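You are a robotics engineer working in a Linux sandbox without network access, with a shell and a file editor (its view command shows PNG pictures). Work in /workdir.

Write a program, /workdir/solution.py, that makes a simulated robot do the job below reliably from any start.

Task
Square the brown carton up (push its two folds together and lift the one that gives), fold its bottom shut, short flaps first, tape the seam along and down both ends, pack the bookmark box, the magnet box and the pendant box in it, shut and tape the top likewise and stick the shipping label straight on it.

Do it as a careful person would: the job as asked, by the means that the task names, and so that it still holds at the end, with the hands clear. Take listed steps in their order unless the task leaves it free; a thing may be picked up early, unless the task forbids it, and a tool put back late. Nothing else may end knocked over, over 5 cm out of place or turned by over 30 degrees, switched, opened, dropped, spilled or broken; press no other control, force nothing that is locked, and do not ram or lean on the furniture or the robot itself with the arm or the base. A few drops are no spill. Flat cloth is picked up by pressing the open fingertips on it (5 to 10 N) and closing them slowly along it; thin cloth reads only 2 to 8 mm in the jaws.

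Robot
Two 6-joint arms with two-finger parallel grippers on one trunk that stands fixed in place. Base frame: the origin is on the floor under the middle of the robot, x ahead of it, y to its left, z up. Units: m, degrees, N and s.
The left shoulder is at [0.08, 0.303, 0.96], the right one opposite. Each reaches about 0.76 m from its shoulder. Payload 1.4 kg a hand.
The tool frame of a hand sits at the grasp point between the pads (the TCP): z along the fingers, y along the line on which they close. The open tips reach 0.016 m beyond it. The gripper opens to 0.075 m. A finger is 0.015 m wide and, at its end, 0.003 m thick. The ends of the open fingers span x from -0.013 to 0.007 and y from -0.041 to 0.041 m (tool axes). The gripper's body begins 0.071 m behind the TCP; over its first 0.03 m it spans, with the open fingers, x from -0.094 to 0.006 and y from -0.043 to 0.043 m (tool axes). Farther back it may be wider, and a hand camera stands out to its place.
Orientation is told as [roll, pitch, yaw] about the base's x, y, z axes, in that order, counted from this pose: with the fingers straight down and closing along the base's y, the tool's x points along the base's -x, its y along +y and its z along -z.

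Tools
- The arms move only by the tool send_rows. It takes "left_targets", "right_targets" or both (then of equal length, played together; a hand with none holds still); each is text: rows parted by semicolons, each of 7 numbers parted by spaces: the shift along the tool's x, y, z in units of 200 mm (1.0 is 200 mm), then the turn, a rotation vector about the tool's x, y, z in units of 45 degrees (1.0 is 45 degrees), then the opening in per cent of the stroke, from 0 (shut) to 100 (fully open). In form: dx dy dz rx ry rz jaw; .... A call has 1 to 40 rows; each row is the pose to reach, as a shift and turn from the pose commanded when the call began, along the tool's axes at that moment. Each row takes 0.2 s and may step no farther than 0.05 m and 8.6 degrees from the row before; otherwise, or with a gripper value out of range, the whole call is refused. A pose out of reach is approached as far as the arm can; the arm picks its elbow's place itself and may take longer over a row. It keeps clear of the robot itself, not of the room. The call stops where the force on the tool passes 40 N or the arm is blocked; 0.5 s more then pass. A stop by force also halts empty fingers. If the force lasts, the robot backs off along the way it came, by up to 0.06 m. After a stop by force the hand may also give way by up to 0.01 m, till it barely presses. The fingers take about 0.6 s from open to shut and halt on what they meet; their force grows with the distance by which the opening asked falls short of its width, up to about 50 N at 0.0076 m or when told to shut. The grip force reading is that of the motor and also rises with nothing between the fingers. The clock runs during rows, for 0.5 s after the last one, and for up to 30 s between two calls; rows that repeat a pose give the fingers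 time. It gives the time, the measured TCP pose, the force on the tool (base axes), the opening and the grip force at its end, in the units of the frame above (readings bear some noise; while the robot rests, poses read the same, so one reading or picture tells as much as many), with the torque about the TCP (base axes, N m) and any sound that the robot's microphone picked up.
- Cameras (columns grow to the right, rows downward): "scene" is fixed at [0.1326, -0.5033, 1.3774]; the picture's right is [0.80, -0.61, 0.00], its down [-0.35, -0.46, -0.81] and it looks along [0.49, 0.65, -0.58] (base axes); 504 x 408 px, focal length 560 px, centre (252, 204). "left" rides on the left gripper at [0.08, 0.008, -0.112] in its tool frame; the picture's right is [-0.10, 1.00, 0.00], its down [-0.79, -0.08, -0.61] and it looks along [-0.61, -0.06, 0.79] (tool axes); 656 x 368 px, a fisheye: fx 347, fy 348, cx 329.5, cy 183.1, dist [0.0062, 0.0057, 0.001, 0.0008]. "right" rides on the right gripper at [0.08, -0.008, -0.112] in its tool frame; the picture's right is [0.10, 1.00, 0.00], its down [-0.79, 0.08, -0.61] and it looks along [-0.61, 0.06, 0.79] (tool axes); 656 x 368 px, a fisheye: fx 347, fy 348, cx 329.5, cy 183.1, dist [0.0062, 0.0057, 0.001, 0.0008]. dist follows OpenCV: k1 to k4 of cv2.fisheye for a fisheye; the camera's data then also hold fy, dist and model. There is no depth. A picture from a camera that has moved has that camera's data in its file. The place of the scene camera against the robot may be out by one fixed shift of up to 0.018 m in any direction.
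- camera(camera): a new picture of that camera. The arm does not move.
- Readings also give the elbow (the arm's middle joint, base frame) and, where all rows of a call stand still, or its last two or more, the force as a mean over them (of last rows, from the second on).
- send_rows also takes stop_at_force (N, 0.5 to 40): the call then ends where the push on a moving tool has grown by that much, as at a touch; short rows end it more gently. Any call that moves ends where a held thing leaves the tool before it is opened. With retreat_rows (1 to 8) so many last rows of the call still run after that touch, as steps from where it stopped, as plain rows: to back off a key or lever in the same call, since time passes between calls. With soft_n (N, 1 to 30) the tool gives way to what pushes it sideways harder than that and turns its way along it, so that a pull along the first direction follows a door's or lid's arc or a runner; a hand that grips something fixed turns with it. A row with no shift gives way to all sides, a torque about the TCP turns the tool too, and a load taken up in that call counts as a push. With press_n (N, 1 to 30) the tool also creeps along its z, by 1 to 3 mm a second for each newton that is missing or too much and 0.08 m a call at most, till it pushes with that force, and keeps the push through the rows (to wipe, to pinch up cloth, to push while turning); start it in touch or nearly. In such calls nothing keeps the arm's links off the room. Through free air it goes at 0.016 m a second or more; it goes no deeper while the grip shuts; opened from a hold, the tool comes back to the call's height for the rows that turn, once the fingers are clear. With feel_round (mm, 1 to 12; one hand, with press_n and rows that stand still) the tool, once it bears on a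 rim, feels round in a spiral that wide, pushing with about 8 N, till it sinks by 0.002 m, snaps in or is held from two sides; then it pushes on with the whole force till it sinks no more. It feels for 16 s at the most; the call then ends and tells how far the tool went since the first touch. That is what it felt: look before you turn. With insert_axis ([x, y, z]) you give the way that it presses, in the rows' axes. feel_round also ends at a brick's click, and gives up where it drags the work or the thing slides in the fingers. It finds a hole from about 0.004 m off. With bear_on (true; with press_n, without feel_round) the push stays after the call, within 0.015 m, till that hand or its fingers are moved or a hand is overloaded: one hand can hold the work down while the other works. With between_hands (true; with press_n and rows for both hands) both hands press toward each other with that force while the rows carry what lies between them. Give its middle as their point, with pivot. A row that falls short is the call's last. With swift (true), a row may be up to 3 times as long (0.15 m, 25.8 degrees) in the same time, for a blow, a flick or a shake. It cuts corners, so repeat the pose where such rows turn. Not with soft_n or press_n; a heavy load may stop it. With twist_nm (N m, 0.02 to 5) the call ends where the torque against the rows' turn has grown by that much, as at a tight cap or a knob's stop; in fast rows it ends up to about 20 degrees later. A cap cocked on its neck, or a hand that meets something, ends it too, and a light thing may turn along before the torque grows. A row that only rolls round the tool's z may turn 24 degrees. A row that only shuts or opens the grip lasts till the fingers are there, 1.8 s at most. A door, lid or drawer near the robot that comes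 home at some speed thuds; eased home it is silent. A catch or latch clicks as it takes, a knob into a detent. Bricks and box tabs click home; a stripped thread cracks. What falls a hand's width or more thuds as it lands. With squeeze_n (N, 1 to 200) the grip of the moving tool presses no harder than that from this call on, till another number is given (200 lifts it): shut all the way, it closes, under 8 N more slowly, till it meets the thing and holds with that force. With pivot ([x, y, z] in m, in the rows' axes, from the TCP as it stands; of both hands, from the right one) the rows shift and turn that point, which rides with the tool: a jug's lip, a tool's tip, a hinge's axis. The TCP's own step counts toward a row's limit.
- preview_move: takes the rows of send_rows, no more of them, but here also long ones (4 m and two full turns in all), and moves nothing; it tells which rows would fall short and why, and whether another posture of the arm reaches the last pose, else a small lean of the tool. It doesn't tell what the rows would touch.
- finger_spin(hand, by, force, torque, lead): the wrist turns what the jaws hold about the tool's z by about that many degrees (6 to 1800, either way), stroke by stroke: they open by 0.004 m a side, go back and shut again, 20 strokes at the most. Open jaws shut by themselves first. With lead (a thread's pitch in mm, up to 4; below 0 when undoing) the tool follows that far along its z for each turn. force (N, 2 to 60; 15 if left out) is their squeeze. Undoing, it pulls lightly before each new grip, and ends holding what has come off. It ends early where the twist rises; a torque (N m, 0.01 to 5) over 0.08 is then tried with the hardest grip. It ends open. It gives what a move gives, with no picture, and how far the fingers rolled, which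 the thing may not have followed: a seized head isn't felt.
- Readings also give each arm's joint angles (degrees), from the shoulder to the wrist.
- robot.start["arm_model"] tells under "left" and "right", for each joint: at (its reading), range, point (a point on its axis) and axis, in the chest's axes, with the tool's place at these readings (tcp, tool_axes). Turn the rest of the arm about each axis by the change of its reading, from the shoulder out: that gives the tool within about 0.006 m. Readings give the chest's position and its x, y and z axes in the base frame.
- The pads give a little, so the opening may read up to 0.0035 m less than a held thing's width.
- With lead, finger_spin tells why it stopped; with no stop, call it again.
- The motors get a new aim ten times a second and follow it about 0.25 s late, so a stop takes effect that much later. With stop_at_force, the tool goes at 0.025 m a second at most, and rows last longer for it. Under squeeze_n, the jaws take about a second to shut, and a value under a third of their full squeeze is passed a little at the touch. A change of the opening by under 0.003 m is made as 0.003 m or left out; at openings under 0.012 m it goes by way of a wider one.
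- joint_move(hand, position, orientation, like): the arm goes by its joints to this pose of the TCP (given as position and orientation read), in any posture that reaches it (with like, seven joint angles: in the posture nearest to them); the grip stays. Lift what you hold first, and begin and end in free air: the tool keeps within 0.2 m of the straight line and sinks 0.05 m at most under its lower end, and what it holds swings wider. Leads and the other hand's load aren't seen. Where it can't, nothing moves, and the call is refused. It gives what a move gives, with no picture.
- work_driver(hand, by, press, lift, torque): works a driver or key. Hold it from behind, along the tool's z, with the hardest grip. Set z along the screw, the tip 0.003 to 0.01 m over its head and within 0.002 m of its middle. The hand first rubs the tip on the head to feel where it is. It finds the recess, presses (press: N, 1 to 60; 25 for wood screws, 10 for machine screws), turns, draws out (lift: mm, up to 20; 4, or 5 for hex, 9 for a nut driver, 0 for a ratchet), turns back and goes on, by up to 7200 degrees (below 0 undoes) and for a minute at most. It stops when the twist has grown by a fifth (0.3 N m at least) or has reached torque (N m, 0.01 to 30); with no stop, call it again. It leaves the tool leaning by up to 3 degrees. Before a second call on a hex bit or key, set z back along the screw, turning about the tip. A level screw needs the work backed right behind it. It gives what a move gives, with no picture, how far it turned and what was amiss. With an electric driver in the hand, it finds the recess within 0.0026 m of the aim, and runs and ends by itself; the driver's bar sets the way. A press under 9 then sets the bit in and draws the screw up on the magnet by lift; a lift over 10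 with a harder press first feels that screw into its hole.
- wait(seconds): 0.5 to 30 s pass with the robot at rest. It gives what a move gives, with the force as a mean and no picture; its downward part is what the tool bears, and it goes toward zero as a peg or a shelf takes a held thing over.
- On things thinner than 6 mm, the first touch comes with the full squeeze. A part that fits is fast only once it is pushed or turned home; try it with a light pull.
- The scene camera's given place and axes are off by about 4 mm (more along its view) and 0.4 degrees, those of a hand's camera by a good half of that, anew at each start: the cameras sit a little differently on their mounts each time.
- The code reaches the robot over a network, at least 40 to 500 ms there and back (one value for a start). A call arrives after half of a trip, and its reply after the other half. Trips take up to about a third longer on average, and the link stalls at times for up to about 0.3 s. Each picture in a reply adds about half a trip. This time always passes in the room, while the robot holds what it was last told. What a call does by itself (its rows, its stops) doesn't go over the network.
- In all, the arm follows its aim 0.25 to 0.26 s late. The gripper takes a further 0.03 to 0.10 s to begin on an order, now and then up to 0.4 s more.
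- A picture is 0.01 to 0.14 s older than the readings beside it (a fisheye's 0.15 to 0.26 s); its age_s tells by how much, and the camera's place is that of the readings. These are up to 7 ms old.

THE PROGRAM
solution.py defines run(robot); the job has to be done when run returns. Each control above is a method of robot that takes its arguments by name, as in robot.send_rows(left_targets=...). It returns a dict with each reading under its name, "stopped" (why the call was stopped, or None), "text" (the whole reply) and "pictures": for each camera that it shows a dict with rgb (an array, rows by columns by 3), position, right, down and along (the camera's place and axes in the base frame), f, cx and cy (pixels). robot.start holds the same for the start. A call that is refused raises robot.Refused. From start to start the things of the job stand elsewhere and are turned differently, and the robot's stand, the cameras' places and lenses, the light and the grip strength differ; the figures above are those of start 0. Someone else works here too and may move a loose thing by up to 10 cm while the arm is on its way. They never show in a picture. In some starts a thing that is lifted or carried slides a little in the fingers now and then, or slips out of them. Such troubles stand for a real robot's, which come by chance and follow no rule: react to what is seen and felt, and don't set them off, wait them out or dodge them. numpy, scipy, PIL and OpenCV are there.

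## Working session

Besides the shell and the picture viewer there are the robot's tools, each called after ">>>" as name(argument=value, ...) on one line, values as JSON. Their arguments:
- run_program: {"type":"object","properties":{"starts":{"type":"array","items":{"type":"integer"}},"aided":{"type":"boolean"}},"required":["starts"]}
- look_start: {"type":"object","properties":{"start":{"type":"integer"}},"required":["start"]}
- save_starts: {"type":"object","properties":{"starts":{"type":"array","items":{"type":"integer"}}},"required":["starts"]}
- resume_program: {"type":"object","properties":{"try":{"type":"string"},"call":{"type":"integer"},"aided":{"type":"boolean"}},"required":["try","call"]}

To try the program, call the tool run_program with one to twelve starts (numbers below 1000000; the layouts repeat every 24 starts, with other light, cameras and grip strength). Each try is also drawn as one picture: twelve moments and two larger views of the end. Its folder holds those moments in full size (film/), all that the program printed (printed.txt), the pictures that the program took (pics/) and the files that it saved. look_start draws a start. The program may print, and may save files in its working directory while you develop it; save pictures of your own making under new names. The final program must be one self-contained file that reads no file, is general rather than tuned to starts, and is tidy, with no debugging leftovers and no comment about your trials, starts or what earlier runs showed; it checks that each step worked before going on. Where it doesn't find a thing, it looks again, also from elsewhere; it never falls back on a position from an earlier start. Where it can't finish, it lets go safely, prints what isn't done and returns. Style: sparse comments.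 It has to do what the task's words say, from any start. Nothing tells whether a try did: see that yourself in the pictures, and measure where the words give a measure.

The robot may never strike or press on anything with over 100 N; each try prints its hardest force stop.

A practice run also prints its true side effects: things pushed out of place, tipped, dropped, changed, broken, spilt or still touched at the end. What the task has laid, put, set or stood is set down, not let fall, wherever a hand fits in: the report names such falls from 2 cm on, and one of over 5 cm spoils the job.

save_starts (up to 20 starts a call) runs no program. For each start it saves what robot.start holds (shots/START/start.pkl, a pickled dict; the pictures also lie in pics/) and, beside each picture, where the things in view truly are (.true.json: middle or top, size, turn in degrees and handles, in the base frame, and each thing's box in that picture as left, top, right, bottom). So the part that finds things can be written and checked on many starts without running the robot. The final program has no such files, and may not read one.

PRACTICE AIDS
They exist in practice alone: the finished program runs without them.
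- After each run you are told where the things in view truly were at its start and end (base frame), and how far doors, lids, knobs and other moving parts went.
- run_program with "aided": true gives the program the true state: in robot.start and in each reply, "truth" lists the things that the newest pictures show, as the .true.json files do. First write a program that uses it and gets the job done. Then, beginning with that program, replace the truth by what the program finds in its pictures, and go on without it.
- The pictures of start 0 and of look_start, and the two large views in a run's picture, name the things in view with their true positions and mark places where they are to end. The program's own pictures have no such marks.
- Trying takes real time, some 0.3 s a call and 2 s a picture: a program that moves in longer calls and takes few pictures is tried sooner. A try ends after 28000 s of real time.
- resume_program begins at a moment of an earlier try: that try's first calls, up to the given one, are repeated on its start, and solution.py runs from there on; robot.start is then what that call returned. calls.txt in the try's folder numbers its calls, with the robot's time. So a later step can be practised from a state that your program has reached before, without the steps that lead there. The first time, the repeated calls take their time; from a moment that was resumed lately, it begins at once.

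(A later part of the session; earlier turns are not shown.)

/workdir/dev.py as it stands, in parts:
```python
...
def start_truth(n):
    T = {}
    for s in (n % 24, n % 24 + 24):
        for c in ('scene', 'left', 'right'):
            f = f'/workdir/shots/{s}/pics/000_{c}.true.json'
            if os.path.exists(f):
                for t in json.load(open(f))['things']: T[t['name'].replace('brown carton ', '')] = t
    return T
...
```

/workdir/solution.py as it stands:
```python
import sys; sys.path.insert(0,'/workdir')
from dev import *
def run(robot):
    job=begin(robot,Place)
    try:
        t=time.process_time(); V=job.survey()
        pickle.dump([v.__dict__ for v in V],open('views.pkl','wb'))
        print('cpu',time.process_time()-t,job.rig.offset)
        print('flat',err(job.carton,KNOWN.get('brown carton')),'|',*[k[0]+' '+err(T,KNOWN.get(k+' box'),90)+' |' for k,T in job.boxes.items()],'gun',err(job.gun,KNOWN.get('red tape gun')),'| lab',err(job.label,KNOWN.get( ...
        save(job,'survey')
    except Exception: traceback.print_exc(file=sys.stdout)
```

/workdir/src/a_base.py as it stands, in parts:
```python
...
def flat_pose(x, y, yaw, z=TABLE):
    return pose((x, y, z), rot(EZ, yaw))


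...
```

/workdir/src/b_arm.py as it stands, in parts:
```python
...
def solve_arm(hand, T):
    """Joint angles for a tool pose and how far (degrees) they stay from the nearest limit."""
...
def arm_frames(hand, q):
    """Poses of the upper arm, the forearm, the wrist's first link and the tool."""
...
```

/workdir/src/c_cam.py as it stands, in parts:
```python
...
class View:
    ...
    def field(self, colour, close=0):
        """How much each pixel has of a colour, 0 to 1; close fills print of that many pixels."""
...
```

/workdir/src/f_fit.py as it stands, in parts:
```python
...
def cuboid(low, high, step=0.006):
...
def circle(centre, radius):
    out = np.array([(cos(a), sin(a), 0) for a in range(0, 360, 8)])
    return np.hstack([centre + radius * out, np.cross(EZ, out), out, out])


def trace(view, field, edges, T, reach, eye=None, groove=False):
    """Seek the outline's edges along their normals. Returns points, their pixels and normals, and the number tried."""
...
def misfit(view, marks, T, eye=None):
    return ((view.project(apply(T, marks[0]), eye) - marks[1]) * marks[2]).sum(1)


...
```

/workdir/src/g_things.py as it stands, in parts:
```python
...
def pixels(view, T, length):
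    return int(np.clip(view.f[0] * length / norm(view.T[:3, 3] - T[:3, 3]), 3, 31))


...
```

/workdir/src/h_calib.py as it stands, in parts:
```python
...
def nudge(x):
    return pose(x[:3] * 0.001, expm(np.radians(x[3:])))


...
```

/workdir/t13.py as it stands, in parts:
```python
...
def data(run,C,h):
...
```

```bash
cd /workdir && cat > t14.py <<'E'
from t13 import *
def landmarks(n,v):
    T=start_truth(n); L=[]
    for k,(c,size) in BOXES.items():
        t=T[k+' box']; P=flat_pose(*t['centre'][:2],t['yaw']); L.append((v.field(c,pixels(v,P,0.016)),cuboid(size*(-.5,-.5,0),size*(.5,.5,1),0.005),P))
    g={1:(0.442,-0.443,-9),9:(0.583,-0.516,2)}[n]; L.append((v.field('red',3),GUN_EDGES,flat_pose(*g)))
    return L
np.set_printoptions(precision=1,floatmode='fixed',formatter={'float':'{:6.1f}'.format})
ims=[]
for run,n,C,h in (('052_start9',9,flat_pose(0.532,-0.168,-94),'right'),('052_start1',1,flat_pose(0.359,-0.075,-83),'right'),('052_start1',1,flat_pose(0.359,-0.075,-83),'left')):
    print(run,h)
    for v,m,q,g,dr in data(run,C,h):
        x=least_squares(lambda x:np.r_[misfit(v,m,C,v.given@nudge(x)),x/100],np.zeros(6)).x
        L=landmarks(n,v)
        for reach in (8,3):
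            M=[(m,C)]+[(trace(v,f,e,P,reach,v.given@nudge(x)),P) for f,e,P in L]
            s=least_squares(lambda x:np.concatenate([misfit(v,a,P,v.given@nudge(x)) for a,P in M]),x,loss='cauchy',f_scale=1); x=s.x
        T=v.given@nudge(x)@inv(v.given)@v.read
        print('q',q,'g',g*vec(1,1,1,10,10,10),'dq',solve_arm(h,T)[0]-q,len(m[0]),len(s.fun),'%.2f'%np.median(abs(s.fun)))
        if h=='right':
            im=v.rgb[...,::-1].copy()
            for a,P in M:
                for p in a[1]: cv2.circle(im,tuple(int(round(c)) for c in p),1,(0,255,0),-1)
            ims.append(cv2.resize(im,None,fx=0.55,fy=0.55,interpolation=cv2.INTER_AREA))
ims+=[ims[0]*0]*(-len(ims)%5)
cv2.imwrite('v/m.png',np.vstack([np.hstack(ims[i:i+5]) for i in range(0,len(ims),5)]))
E
python3 t14.py
```

```text
052_start9 right
q [   6.6   24.9   95.3   47.7   89.3    0.9] g [   0.0    7.3    4.2    1.8    0.1   -0.0] dq [  -0.1    3.4   -4.4    6.1    0.4   -1.7] 121 331 0.43
q [ -30.0   47.1   80.6   69.7   34.0   47.9] g [   0.0    8.9    3.5   -3.3    3.5   -0.2] dq [   1.6    3.1   -5.1    4.3   -0.7    0.9] 155 204 0.22
q [  -9.3   22.9   99.4   41.7   60.1   93.4] g [   0.0    7.1    4.3    3.1    2.5   -0.2] dq [   0.6    3.8   -4.4    4.9    0.0   -1.0] 110 158 0.31
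q [   6.0   -6.1  137.9    9.3   79.6   98.3] g [   0.0    3.7    4.5    7.5    1.1   -0.4] dq [   1.1    6.9  -10.7   11.8    1.2    0.1] 93 137 0.45
q [ -28.3    9.4  144.4   -5.9   34.5   96.0] g [   0.0    4.5    3.3    5.2    3.2   -0.3] dq [   2.1    3.2   -5.2    5.8    1.1    1.2] 117 179 0.30
q [   5.3   40.1   68.9   63.0   93.0  -96.7] g [   0.0    9.0    4.3    1.7   -0.9    0.1] dq [  -0.8    4.1   -6.4    7.0    0.0   -2.5] 126 175 0.34
q [  33.4   45.4   69.6   65.8  132.7 -100.8] g [   0.0    9.3    4.1   -0.0   -3.3   -0.1] dq [  -1.4    3.2   -5.5    5.7    0.5   -4.0] 135 236 0.49
q [   2.7    2.9  126.7   17.1   92.0  -98.9] g [   0.0    4.8    4.4    6.6   -0.7    0.4] dq [  -1.0    3.9   -2.9    3.8   -0.5   -2.7] 121 169 0.32
q [  35.5    3.4  148.5  -12.2  135.5 -101.6] g [   0.0    4.0    3.6    6.7   -2.6    0.3] dq [  -3.5    2.9   -1.7    0.9   -2.2   -6.1] 144 231 0.33
052_start1 right
q [  28.8   11.8  109.6   58.1   91.3   -2.3] g [   0.0    5.4    3.9   -0.5   -0.1    0.0] dq [   0.3    0.2   -0.8    0.5    0.2   -2.6] 114 251 0.48
q [ -11.7   42.0   95.0   74.8   44.7   14.8] g [   0.0    7.9    2.9   -6.1    2.6   -0.3] dq [  -0.3   -0.1   -0.5   -0.3    0.1   -2.9] 126 276 0.35
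q [ -23.7   13.5  135.3   44.0   31.9   58.4] g [   0.0    4.5    2.8   -2.4    3.7   -0.2] dq [  -0.3    0.1    0.6   -1.4   -0.3   -2.9] 162 203 0.23
q [  21.7  -32.0  151.3   30.2   74.9   85.2] g [   0.0    0.7    4.6    5.8    1.5   -0.3] dq [   0.3   -0.9    0.8   -0.6    0.7   -2.7] 94 136 0.26
q [   6.7   34.8   87.6   69.0   61.1  101.2] g [   0.0    7.9    3.7   -2.1    2.5    0.2] dq [  -7.7  -21.0   26.0  -15.8   -0.6  -11.8] 74 87 0.21
q [  46.8   35.7   84.6   74.5  116.0  -59.1] g [   0.0    8.0    3.7   -3.2   -2.3   -0.0] dq [   0.6    0.4   -0.6    0.1   -0.1   -1.9] 98 141 0.39
q [  71.8   24.5  109.5   61.4  141.1  -92.6] g [   0.0    6.4    3.4   -2.6   -3.5   -0.2] dq [   0.9    1.2   -0.8    1.2    0.1   -1.1] 170 312 0.54
q [  52.7  -18.4  155.4   15.6  124.0  -87.0] g [   0.0    1.7    4.0    5.0   -2.5    0.3] dq [   1.0    0.4   -0.3    0.6    0.5   -2.3] 128 328 0.52
q [  23.1  -15.8  146.8   20.7   91.2 -102.5] g [   0.0    2.3    4.3    5.8   -0.6    0.3] dq [   0.7   -0.6   -0.0    0.6    0.4   -2.5] 111 273 0.44
052_start1 left
q [  54.3   38.1   65.5   68.5   96.4  -42.9] g [   0.0    8.8    4.2    1.2   -0.9    0.1] dq [   1.6    2.3   -3.3    1.8    3.9   -2.1] 141 185 0.39
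q [  76.8   50.8   68.8   57.0  135.3  -79.6] g [   0.0    9.8    4.1    0.5   -3.4    0.1] dq [   1.4    2.7   -3.0    1.9    4.1   -2.2] 154 343 0.56
q [  51.4   23.9   98.1   32.6   93.6 -105.2] g [   0.0    7.5    4.5    5.3   -0.8    0.3] dq [   1.9    1.2   -1.1    1.1    4.3   -2.0] 178 321 0.46
q [  69.0   12.6  133.3   -6.6  120.6 -102.6] g [   0.0    5.5    3.9    7.3   -2.0    0.4] dq [   1.6    2.0   -1.9    1.5    4.2   -2.6] 174 331 0.57
q [  29.6   51.5   63.2   69.9   46.2   26.3] g [   0.0    9.7    3.9   -1.4    3.1   -0.4] dq [   1.6    1.0   -2.2    0.4    4.6   -1.5] 138 262 0.62
q [  23.9   37.9   92.8   42.1   33.7   75.5] g [   0.0    8.4    3.9    1.0    3.8   -0.2] dq [   1.3    1.4   -1.0   -0.2    4.1   -2.4] 139 206 0.30
q [  39.6   52.9   52.6   67.2   59.0  104.5] g [   0.0   10.1    4.3    1.6    2.7    0.0] dq [   1.3   -0.0    0.7   -0.3    4.8   -2.7] 107 131 0.19
q [  54.8   28.5   91.6   37.8   83.8  103.8] g [   0.0    8.0    4.5    4.6    1.0   -0.2] dq [   0.5    0.7   -0.0    0.2    4.1   -3.2] 97 155 0.37
q [  36.6   21.9  125.4   -2.4   54.0   91.0] g [   0.0    6.5    3.7    6.2    2.4   -0.4] dq [   0.2    2.5   -1.0   -0.7    3.2   -3.6] 104 157 0.30
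```

View /workdir/v/m.png

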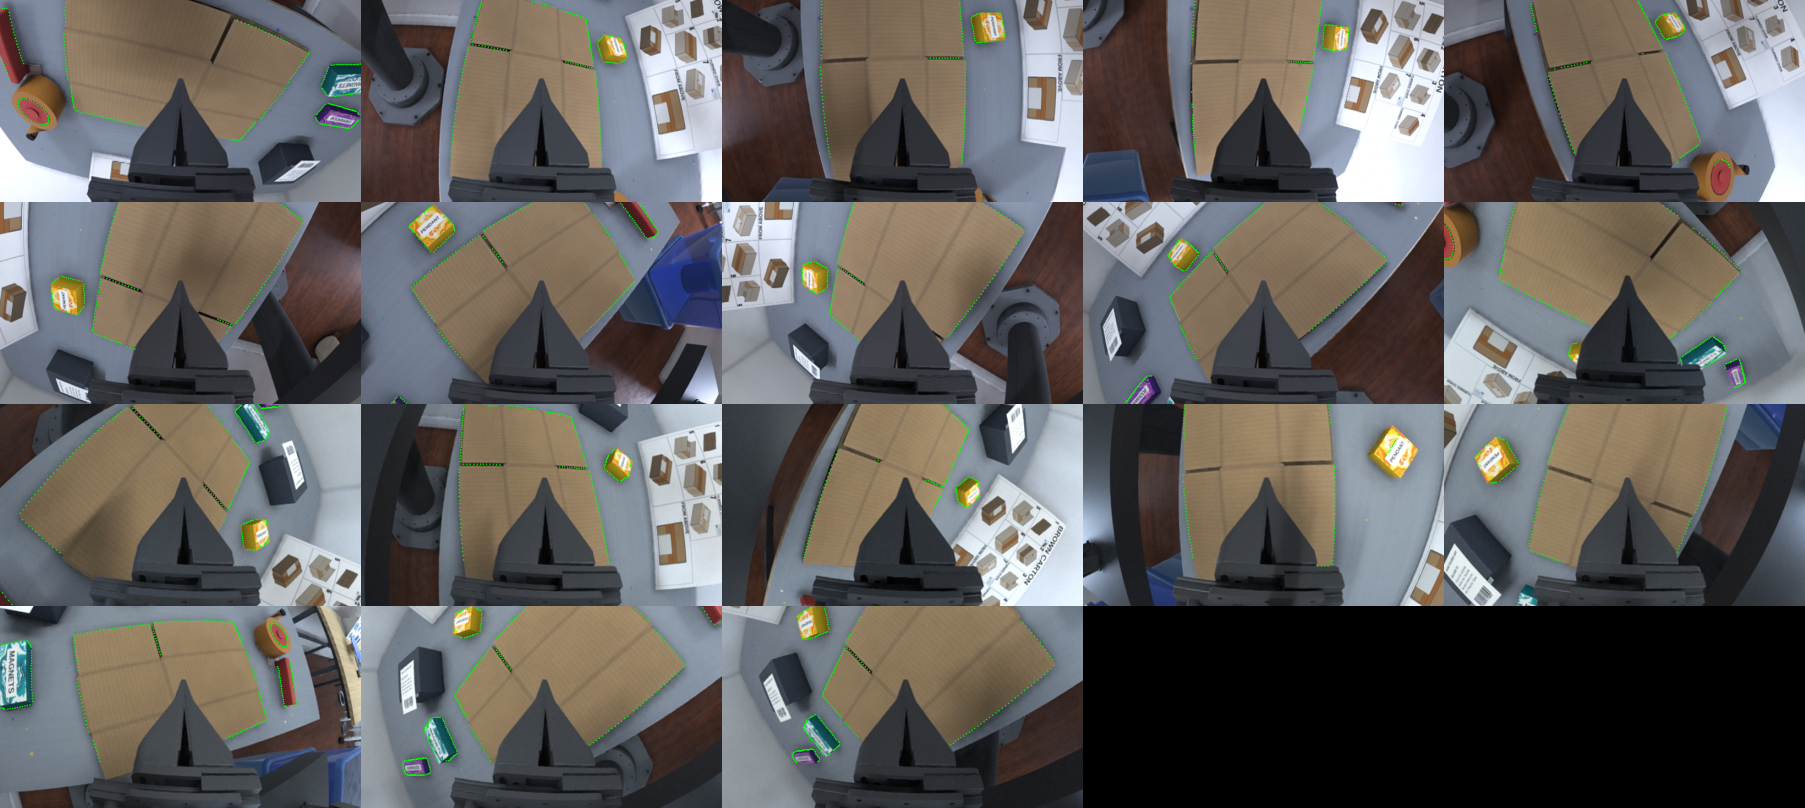

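```bash
cd /workdir && cat > t15.py <<'E'
from t13 import *
def landmarks(n,v):
    T=start_truth(n); L=[]
    for k,(c,size) in BOXES.items():
        t=T[k+' box']; P=flat_pose(*t['centre'][:2],t['yaw']); L.append((v.field(c,pixels(v,P,0.016)),cuboid(size*(-.5,-.5,0),size*(.5,.5,1),0.005),P))
    return L
TERMS={'off':6,'tool':6,'grav':6,'sgn':6,'dir':6,'lens':3,'base':6}
def job(a):
    run,C,h=a; D=[d for d in data(run,C,h) if len(d[1][0])>80]; out=[f'{run} {h} n={len(D)}']
    f0=D[0][0].f.copy(); c0=D[0][0].c.copy()
    for use in (('tool',),('tool','off'),('tool','off','grav'),('tool','off','sgn'),('tool','off','dir'),('tool','off','lens'),('tool','off','base'),('tool','off','grav','sgn','dir')):
        n=sum(TERMS[k] for k in use)
        def f(x):
            P={k:np.zeros(n) for k,n in TERMS.items()}; i=0
            for k in use: P[k]=x[i:i+TERMS[k]]; i+=TERMS[k]
            e=[]
            for v,m,q,g,dr in D:
                dq=P['off']*2+0.5*P['grav']*g*vec(0,.2,.3,2,2,4)+0.3*P['sgn']*np.tanh(g/0.03)+0.3*P['dir']*dr
                v.f=f0*(1+P['lens'][0]*0.01); v.c=c0+P['lens'][1:]*2
                eye=nudge(P['base']*(5,5,5,1,1,1))@arm_frames(h,q+dq)[-1]@nudge(P['tool']*5)@inv(arm_frames(h,q)[-1])@v.given
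                e.append(misfit(v,m,C,eye)*0.25)
            return np.r_[np.concatenate(e),x]
        s=least_squares(f,np.zeros(n),loss='soft_l1',f_scale=0.5); x=s.x; out.append(f'  {"+".join(use):14s} rms {np.sqrt(np.mean(s.fun[:-n]**2))*4:.2f} tool {(x[:6]*5).round(1)} off {(x[6:12]*2).round(1)} {x[12:].round(1) if len(use)<4 else ""}')
    return '\n'.join(out)
J=[(r,C,h) for r,C in (('052_start1',flat_pose(0.359,-0.075,-83)),('052_start9',flat_pose(0.532,-0.168,-94))) for h in HANDS]
with Pool(2) as p: print('\n'.join(p.map(job,J)))
E
python3 t15.py
```

```text
052_start1 left n=9
  tool           rms 10.60 tool [-4.7 -6.2 -5.4 -3.1  2.4  3.3] off [] []
  tool+off       rms 1.37 tool [-7.1  0.6  6.6 -0.4 -0.3  2.6] off [ 0.8 -0.1 -0.2  0.8  3.5 -0.4] []
  tool+off+grav  rms 0.96 tool [-6.9  0.7  4.7 -0.4 -0.1  2.6] off [ 0.9  0.6 -0.9  1.3  3.6 -0.4] [ 0.   0.  -0.6  0.9 -0.1 -1.2]
  tool+off+sgn   rms 1.08 tool [-8.3  0.8  4.2 -0.3  0.   2.5] off [ 0.9  0.3 -0.6  0.7  3.6 -0.4] [ 0.   0.  -0.   0.8 -0.6 -1.6]
  tool+off+dir   rms 0.96 tool [-7.   0.9  6.2 -0.3 -0.2  2.6] off [ 0.9  0.2 -0.8  1.2  3.6 -0.4] [ 0.4 -0.2  0.2 -0.4  0.2 -0.4]
  tool+off+lens  rms 1.27 tool [-2.6  0.  -0.1 -0.4 -0.2  2.7] off [ 0.8 -0.2 -0.2  0.9  3.4 -0.3] [ 2.6 -0.6  0.4]
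  tool+off+base  rms 0.80 tool [-5.7  0.9  1.1 -0.3 -0.2  2.4] off [ 0.2 -0.2  0.2  1.   3.4 -0.4] [ 0.9  0.5 -0.5  0.5 -0.2 -0.8]
  tool+off+grav+sgn+dir rms 0.70 tool [-6.7  1.1  5.8 -0.3  0.3  2.5] off [ 0.9  0.4 -1.1  1.2  3.7 -0.4] 
052_start1 right n=8
  tool           rms 1.89 tool [-2.9 -2.6 -1.6 -0.1 -0.  -3. ] off [] []
  tool+off       rms 1.07 tool [-2.1 -2.2 -2.7  0.   0.1 -2.5] off [-0.4  0.6 -0.7  0.2 -0.4 -0.6] []
  tool+off+grav  rms 0.53 tool [-1.4 -2.4 -1.5 -0.  -0.3 -2.4] off [-0.3  0.6 -0.7  0.5 -0.3 -0.6] [-0.   0.  -0.3  0.5 -0.2 -0. ]
  tool+off+sgn   rms 0.60 tool [-1.8 -2.5 -1.7 -0.  -0.2 -2.5] off [-0.3  0.6 -0.8  0.4 -0.3 -0.6] [ 0.   0.  -0.   0.6 -0.2  0.1]
  tool+off+dir   rms 0.78 tool [-1.6 -2.3 -2.1  0.  -0.2 -2.4] off [-0.3  0.5 -0.5  0.1 -0.3 -0.6] [ 0.7 -0.2 -0.5 -0.6  0.7 -1. ]
  tool+off+lens  rms 1.05 tool [-0.9 -2.5 -5.2 -0.1  0.1 -2.6] off [-0.4  0.6 -0.7  0.3 -0.4 -0.6] [0.9 0.3 0.3]
  tool+off+base  rms 0.62 tool [ 0.1 -0.9 -6.   0.2 -0.4 -2.3] off [-0.7  1.  -0.5  0.3 -0.4 -0.4] [ 2.1 -0.2 -1.2 -0.2 -0.7  0.4]
  tool+off+grav+sgn+dir rms 0.52 tool [-1.2 -2.5 -1.7 -0.1 -0.3 -2.4] off [-0.3  0.6 -0.7  0.4 -0.3 -0.6] 
052_start9 left n=5
  tool           rms 7.36 tool [ 2.2  8.4  1.8  0.4 -2.3  3.9] off [] []
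  tool+off       rms 0.78 tool [-1.4 -2.1  0.3 -0.9 -0.2  1.6] off [-0.6  0.6  0.1  0.4 -0.9 -0. ] []
  tool+off+grav  rms 0.65 tool [-1.9 -1.8  2.4 -0.9  0.3  1.6] off [-0.7  0.9  0.6  0.5 -1.  -0. ] [ 0.  -0.9  0.   0.2  1.9  0.2]
  tool+off+sgn   rms 0.73 tool [-0.2 -1.9  0.3 -0.9  0.1  1.6] off [-0.6  0.6 -0.1  0.7 -0.9 -0. ] [ 0.   0.  -0.   0.   1.1  0.6]
  tool+off+dir   rms 0.62 tool [-1.2 -1.6  0.8 -0.9 -0.2  1.5] off [-0.7  1.  -1.   1.5 -1.  -0. ] [-0.   0.   0.2 -0.3 -0.2 -0.6]
  tool+off+lens  rms 0.78 tool [-1.4 -2.1  0.5 -0.9 -0.1  1.6] off [-0.6  0.6  0.1  0.4 -0.9 -0. ] [-0.   0.  -0.1]
  tool+off+base  rms 0.64 tool [-1.3 -0.2 -1.3 -0.3 -0.1  1.2] off [-0.1 -0.3  0.6  0.9 -0.7 -0.1] [ 0.1  0.2 -0.2 -0.1  0.5 -0.1]
  tool+off+grav+sgn+dir rms 0.60 tool [-1.1 -1.5  1.5 -0.8 -0.   1.5] off [-0.7  0.6 -0.6  1.2 -1.  -0.1] 
052_start9 right n=9
  tool           rms 16.32 tool [-12.5 -20.1   0.8  -4.6   4.7  -3.7] off [] []
  tool+off       rms 3.97 tool [ 0.1  2.4 16.9  0.8 -0.1 -2. ] off [-1.1 -0.9 -0.1  4.1 -0.5 -0. ] []
  tool+off+grav  rms 1.25 tool [ 1.6  0.7 11.6  0.3  0.1 -1.6] off [-0.3  3.1 -3.2  6.5  0.2 -0.1] [ 0.  -1.4 -2.2  1.7 -1.1 -1.7]
  tool+off+sgn   rms 2.84 tool [-2.9  4.1 12.4  1.1  0.4 -1.8] off [-0.4  0.2 -1.5  4.2 -0.   0. ] [-0.   0.  -0.1  1.9 -2.1 -6.2]
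  tool+off+dir   rms 2.50 tool [ 0.8  1.5 12.9 -0.   0.1 -1.8] off [-0.3  1.2 -3.5  6.2  0.3 -0.1] [-0.9 -0.3  0.6 -1.8 -0.6 -0.3]
  tool+off+lens  rms 3.81 tool [11.3 -0.3 -0.1  0.6  0.2 -1.8] off [-1.1 -1.2 -0.1  4.2 -0.5 -0.3] [ 6.3 -0.3  0.3]
  tool+off+base  rms 0.94 tool [ 4.   2.  -1.   0.6 -0.2 -1.8] off [-1.1  0.4 -0.5  5.7  0.  -0. ] [ 3.3  0.3 -0.6 -0.   0.1  0.6]
  tool+off+grav+sgn+dir rms 0.83 tool [ 4.3  1.2  8.6  0.2  0.3 -1.5] off [-0.1  3.6 -3.6  7.2  0.3 -0.1] 
```

```bash
cd /workdir && sed -i "s/print('q',q,'g'.*/w=np.degrees(logm(T[:3,:3]@v.read[:3,:3].T)); A=rot(EZ,MIRROR[h]*q[0]); print('q',q,'dp',(T[:3,3]-v.read[:3,3])*1000,'w base',w,'arm',w@A,'tool',w@v.read[:3,:3],len(s.fun))/" t14.py && python3 t14.py
```

```text
052_start9 right
q [   6.6   24.9   95.3   47.7   89.3    0.9] dp [  -5.9   -4.1   -2.3] w base [  -1.2    4.9    1.5] arm [  -0.6    5.1    1.5] tool [   0.4    5.1   -1.5] 331
q [ -30.0   47.1   80.6   69.7   34.0   47.9] dp [   9.7    7.7    2.6] w base [   2.0    2.4    0.9] arm [   0.5    3.1    0.9] tool [   1.7    1.9    2.0] 204
q [  -9.3   22.9   99.4   41.7   60.1   93.4] dp [   1.0    4.3   -8.8] w base [   0.4    3.8    1.4] arm [  -0.2    3.8    1.4] tool [   4.0   -0.1    0.7] 158
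q [   6.0   -6.1  137.9    9.3   79.6   98.3] dp [  12.7    5.0   -3.7] w base [  -1.8    7.8    0.3] arm [  -1.0    8.0    0.3] tool [   7.8   -1.8    0.6] 137
q [ -28.3    9.4  144.4   -5.9   34.5   96.0] dp [  13.8    4.2   -3.8] w base [   1.7    4.5    0.9] arm [  -0.7    4.8    0.9] tool [   3.6   -0.4    3.3] 179
q [   5.3   40.1   68.9   63.0   93.0  -96.7] dp [  -3.1   -6.9   -5.2] w base [  -0.7    4.9    1.7] arm [  -0.2    4.9    1.7] tool [  -4.8   -0.6   -1.9] 175
q [  33.4   45.4   69.6   65.8  132.7 -100.8] dp [   7.5   -8.9   -0.7] w base [  -3.6    5.0    1.5] arm [  -0.3    6.1    1.5] tool [  -3.5   -0.4   -5.3] 236
q [   2.7    2.9  126.7   17.1   92.0  -98.9] dp [   0.3   -5.3  -15.9] w base [  -1.1    4.9    1.5] arm [  -0.9    4.9    1.5] tool [  -4.8   -0.8   -1.9] 169
q [  35.5    3.4  148.5  -12.2  135.5 -101.6] dp [  11.5  -10.4  -10.8] w base [  -4.4    4.7    1.4] arm [  -0.8    6.4    1.4] tool [  -3.2   -0.9   -5.7] 231
052_start1 right
q [  28.8   11.8  109.6   58.1   91.3   -2.3] dp [   2.6    0.4    2.4] w base [  -0.1   -0.2    2.9] arm [  -0.2   -0.1    2.9] tool [   0.2   -0.2   -2.9] 251
q [ -11.7   42.0   95.0   74.8   44.7   14.8] dp [   1.7   -3.6   -0.6] w base [   0.3   -3.1    1.5] arm [   0.9   -3.0    1.5] tool [  -0.2   -0.8   -3.4] 276
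q [ -23.7   13.5  135.3   44.0   31.9   58.4] dp [  -1.5   -1.0   -2.4] w base [  -0.7   -3.2    1.1] arm [   0.6   -3.2    1.1] tool [  -0.8   -0.0   -3.4] 203
q [  21.7  -32.0  151.3   30.2   74.9   85.2] dp [  -2.4   -1.9   -2.9] w base [  -1.3   -1.9    2.2] arm [  -2.0   -1.3    2.2] tool [  -0.4   -0.6   -3.1] 136
q [   6.7   34.8   87.6   69.0   61.1  101.2] dp [ -49.1  -46.6   18.1] w base [   2.5  -16.3    2.6] arm [   0.6  -16.5    2.6] tool [ -12.9    2.6  -10.3] 87
q [  46.8   35.7   84.6   74.5  116.0  -59.1] dp [   0.8    5.1   -0.8] w base [  -0.3    0.9    2.2] arm [   0.5    0.8    2.2] tool [   0.3   -0.1   -2.4] 141
q [  71.8   24.5  109.5   61.4  141.1  -92.6] dp [  -3.7    5.2   -2.7] w base [  -2.2    0.8    1.6] arm [   0.1    2.4    1.6] tool [  -0.3    0.3   -2.8] 312
q [  52.7  -18.4  155.4   15.6  124.0  -87.0] dp [  -0.7    4.2    1.3] w base [  -2.4    0.1    2.5] arm [  -1.3    2.0    2.5] tool [  -0.0    0.1   -3.4] 328
q [  23.1  -15.8  146.8   20.7   91.2 -102.5] dp [  -0.5    3.1    3.1] w base [  -1.4   -0.6    2.7] arm [  -1.5    0.0    2.7] tool [   0.1    0.0   -3.1] 273
052_start1 left
q [  54.3   38.1   65.5   68.5   96.4  -42.9] dp [   3.8   -6.0    1.4] w base [   3.3   -2.7   -3.2] arm [   4.1    1.1   -3.2] tool [  -2.2    2.9    3.8] 185
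q [  76.8   50.8   68.8   57.0  135.3  -79.6] dp [  -3.3   -9.2    2.4] w base [   4.1   -3.3   -2.6] arm [   4.2    3.2   -2.6] tool [  -0.5    4.0    4.3] 343
q [  51.4   23.9   98.1   32.6   93.6 -105.2] dp [  -2.1   -4.2   -0.2] w base [   4.0   -2.9   -1.9] arm [   4.8    1.3   -1.9] tool [   1.9    3.1    3.9] 321
q [  69.0   12.6  133.3   -6.6  120.6 -102.6] dp [  -1.7   -4.8    1.7] w base [   4.5   -3.3   -0.6] arm [   4.7    3.0   -0.6] tool [   1.5    2.9    4.6] 331
q [  29.6   51.5   63.2   69.9   46.2   26.3] dp [   0.6   -2.4  -10.3] w base [   3.0   -3.8   -3.0] arm [   4.5   -1.8   -3.0] tool [  -4.5   -1.7    3.2] 262
q [  23.9   37.9   92.8   42.1   33.7   75.5] dp [  -2.2   -4.0  -17.4] w base [   3.1   -3.2   -2.1] arm [   4.2   -1.7   -2.1] tool [  -2.2   -3.4    2.9] 206
q [  39.6   52.9   52.6   67.2   59.0  104.5] dp [  -4.9    1.7  -12.8] w base [   3.3   -4.0   -3.1] arm [   5.1   -1.0   -3.1] tool [   0.2   -4.8    3.7] 131
q [  54.8   28.5   91.6   37.8   83.8  103.8] dp [   3.9    5.9  -10.3] w base [   3.4   -3.8   -2.0] arm [   5.0    0.6   -2.0] tool [  -0.0   -4.0    3.7] 155
q [  36.6   21.9  125.4   -2.4   54.0   91.0] dp [   7.1    1.0  -18.4] w base [   2.7   -3.6   -0.8] arm [   4.3   -1.2   -0.8] tool [  -0.8   -3.1    3.3] 157
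```

```bash
cd /workdir && ls && wc -l src/* dev.py olddev.py solution.py && cat src/a_base.py src/b_arm.py
```

```text
__pycache__
calib_fit.pkl
crop.py
dev.py
lg.sh
mont.py
olddev.py
pics
runs
sh.sh
shots
solution.py
src
start0
t1.py
t10.py
t11.py
t12.py
t13.py
t14.py
t15.py
t2.py
t3.py
t4.py
t5.py
t5b.py
t6.py
t7.py
t8.py
t9.py
v
  113 src/a_base.py
   81 src/b_arm.py
   82 src/c_cam.py
  123 src/d_rig.py
  117 src/e_space.py
  112 src/f_fit.py
  120 src/g_things.py
   87 src/h_calib.py
  142 src/i_work.py
   71 dev.py
  346 olddev.py
   11 solution.py
 1405 total
import math

import cv2
import numpy as np
from scipy.optimize import least_squares
from scipy.spatial.transform import Rotation

TABLE = 0.74
EX, EY, EZ = np.eye(3)
DOWN = np.diag([-1.0, 1.0, -1.0])
STROKE = 0.075
HANDS = ("left", "right")


class Failed(Exception):
    pass


# ---------------------------------------------------------------- geometry

def vec(*a):
    return np.array(a, float)


def unit(v):
    v = np.asarray(v, float)
    return v / np.linalg.norm(v)


def norm(v):
    return float(np.linalg.norm(v))


def wrap(deg, period=360.0):
    return (deg + period / 2) % period - period / 2


def sin(deg):
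    return math.sin(math.radians(deg))


def cos(deg):
    return math.cos(math.radians(deg))


def heading(v):
    return math.degrees(math.atan2(v[1], v[0]))


def expm(w):
    return cv2.Rodrigues(np.asarray(w, float))[0]


def logm(R):
    return Rotation.from_matrix(R).as_rotvec()


def rot(axis, deg):
    return expm(unit(axis) * math.radians(deg))


def pose(p=(0, 0, 0), R=None):
    T = np.eye(4)
    T[:3, 3] = p
    if R is not None:
        T[:3, :3] = R
    return T


def flat_pose(x, y, yaw, z=TABLE):
    return pose((x, y, z), rot(EZ, yaw))


def inv(T):
    return pose(-T[:3, :3].T @ T[:3, 3], T[:3, :3].T)


def apply(T, p):
    return np.asarray(p, float) @ T[:3, :3].T + T[:3, 3]


def shifted(T, d):
    return pose(T[:3, 3] + d, T[:3, :3])


def turned(T, point, axis, deg):
    R = rot(axis, deg)
    return pose(point + R @ (T[:3, 3] - point), R @ T[:3, :3])


def blend(A, B, s):
    w = logm(A[:3, :3].T @ B[:3, :3])
    return pose(A[:3, 3] + s * (B[:3, 3] - A[:3, 3]), A[:3, :3] @ expm(s * w))


def gap(A, B):
    c = (np.trace(A[:3, :3].T @ B[:3, :3]) - 1) / 2
    return norm(A[:3, 3] - B[:3, 3]), math.degrees(math.acos(min(1.0, max(-1.0, c))))


def aim(z, x):
    """Tool axes with the fingers along z and the camera's side toward x."""
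    z = unit(z)
    x = unit(np.asarray(x, float) - np.dot(x, z) * z)
    return np.column_stack([x, np.cross(z, x), z])


def from_rpy(rpy):
    return Rotation.from_euler("xyz", rpy, degrees=True).as_matrix() @ DOWN


def to_rpy(R):
    return Rotation.from_matrix(R @ DOWN).as_euler("xyz", degrees=True)
# ---------------------------------------------------------------- arm kinematics

MIRROR = {"left": -1.0, "right": 1.0}
LOW = vec(-148, -88, 2, -88, 2, -118)
HIGH = vec(173, 118, 175, 88, 178, 118)
SHOULDER_Z = 0.96
UPPER, FORE, WRIST = 0.264, math.hypot(0.245, 0.06), 0.074
FORE_BEND = math.atan2(0.245, 0.06)
WRIST_TO_TCP = vec(0.044, 0, 0.1663)
STIFFNESS = vec(300, 300, 300, 13.6, 13.6, 12)


def solve_arm(hand, T):
    """Joint angles for a tool pose and how far (degrees) they stay from the nearest limit."""
    s = MIRROR[hand]
    R = T[:3, :3]
    w = T[:3, 3] - R @ WRIST_TO_TCP - (0.06, -0.3 * s, SHOULDER_Z)
    a1 = math.atan2(w[1], w[0])
    c, n = math.cos(a1), math.sin(a1)
    M = np.array([[c, n, 0], [-n, c, 0], [0, 0, 1]]) @ R @ DOWN
    pitch = math.atan2(M[0, 2], M[2, 2])
    a5 = math.asin(max(-1.0, min(1.0, M[1, 2])))
    a6 = -math.atan2(M[1, 0], M[1, 1])
    r = math.hypot(w[0], w[1]) - 0.02 + WRIST * math.sin(pitch)
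    z = w[2] + WRIST * math.cos(pitch)
    d = math.hypot(r, z)
    over = max(0.0, d - (UPPER + FORE - 1e-4))
    d = max(d - over, 0.03)
    inner = math.acos((UPPER ** 2 + d * d - FORE ** 2) / (2 * UPPER * d))
    bend = math.acos((d * d - UPPER ** 2 - FORE ** 2) / (2 * UPPER * FORE))
    a2 = math.atan2(r, z) - inner
    a3 = bend - FORE_BEND
    q = np.degrees([s * a1, a2, a3, pitch - a2 - a3, s * a5, s * a6]) + (0, 0, 90, 90, 90, 0)
    q[3] = wrap(q[3])
    room = min((q - LOW).min(), (HIGH - q).min(), math.degrees(bend) - 15 - over * 500)
    return q, float(room)


def arm_frames(hand, q):
    """Poses of the upper arm, the forearm, the wrist's first link and the tool."""
    s = MIRROR[hand]
    R = rot(EZ, s * q[0])
    upper = pose(vec(0.06, -0.3 * s, SHOULDER_Z) + R @ (0.02, 0, 0), R @ rot(EY, q[1]))
    fore = upper @ pose((0, 0, UPPER), rot(EY, q[2] - 90))
    wrist = fore @ pose((0.245, 0, 0.06), rot(EY, q[3] - 90))
    R = rot(EX, -s * (q[4] - 90)) @ rot(EZ, -s * q[5]) @ DOWN
    return upper, fore, wrist, wrist @ pose(R @ WRIST_TO_TCP - (0, 0, WRIST), R)


def room(hand, *poses):
    return min(solve_arm(hand, T)[1] for T in poses)


def within_reach(hand, T):
    q, spare = solve_arm(hand, T)
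    if spare >= 1:
        return T
    q = np.clip(q, LOW + 1, HIGH - 1)
    q[2] = max(q[2], 105 - math.degrees(FORE_BEND))
    return arm_frames(hand, q)[-1]


def jacobian(hand, q):
    """Columns: TCP shift (m) and turn (rad) for one radian of each joint."""
    T = arm_frames(hand, q)[-1]
    J = np.zeros((6, 6))
    for i in range(6):
        U = arm_frames(hand, q + 0.01 * np.eye(6)[i])[-1]
        J[:, i] = np.r_[U[:3, 3] - T[:3, 3], logm(U[:3, :3] @ T[:3, :3].T)] / math.radians(0.01)
    return J


def pushing(hand, T, *loads):
    """The pose to ask for so that the soft arm stays at T while it exerts each (force, point)."""
    wrench = np.zeros(6)
    for load in loads:
        force, point = load if isinstance(load, tuple) else (load, T[:3, 3])
        wrench += np.r_[force, np.cross(point - T[:3, 3], force)]
    q = solve_arm(hand, T)[0]
    give = np.degrees(jacobian(hand, q).T @ wrench / STIFFNESS)
    return arm_frames(hand, q + give)[-1] @ inv(arm_frames(hand, q)[-1]) @ T
```

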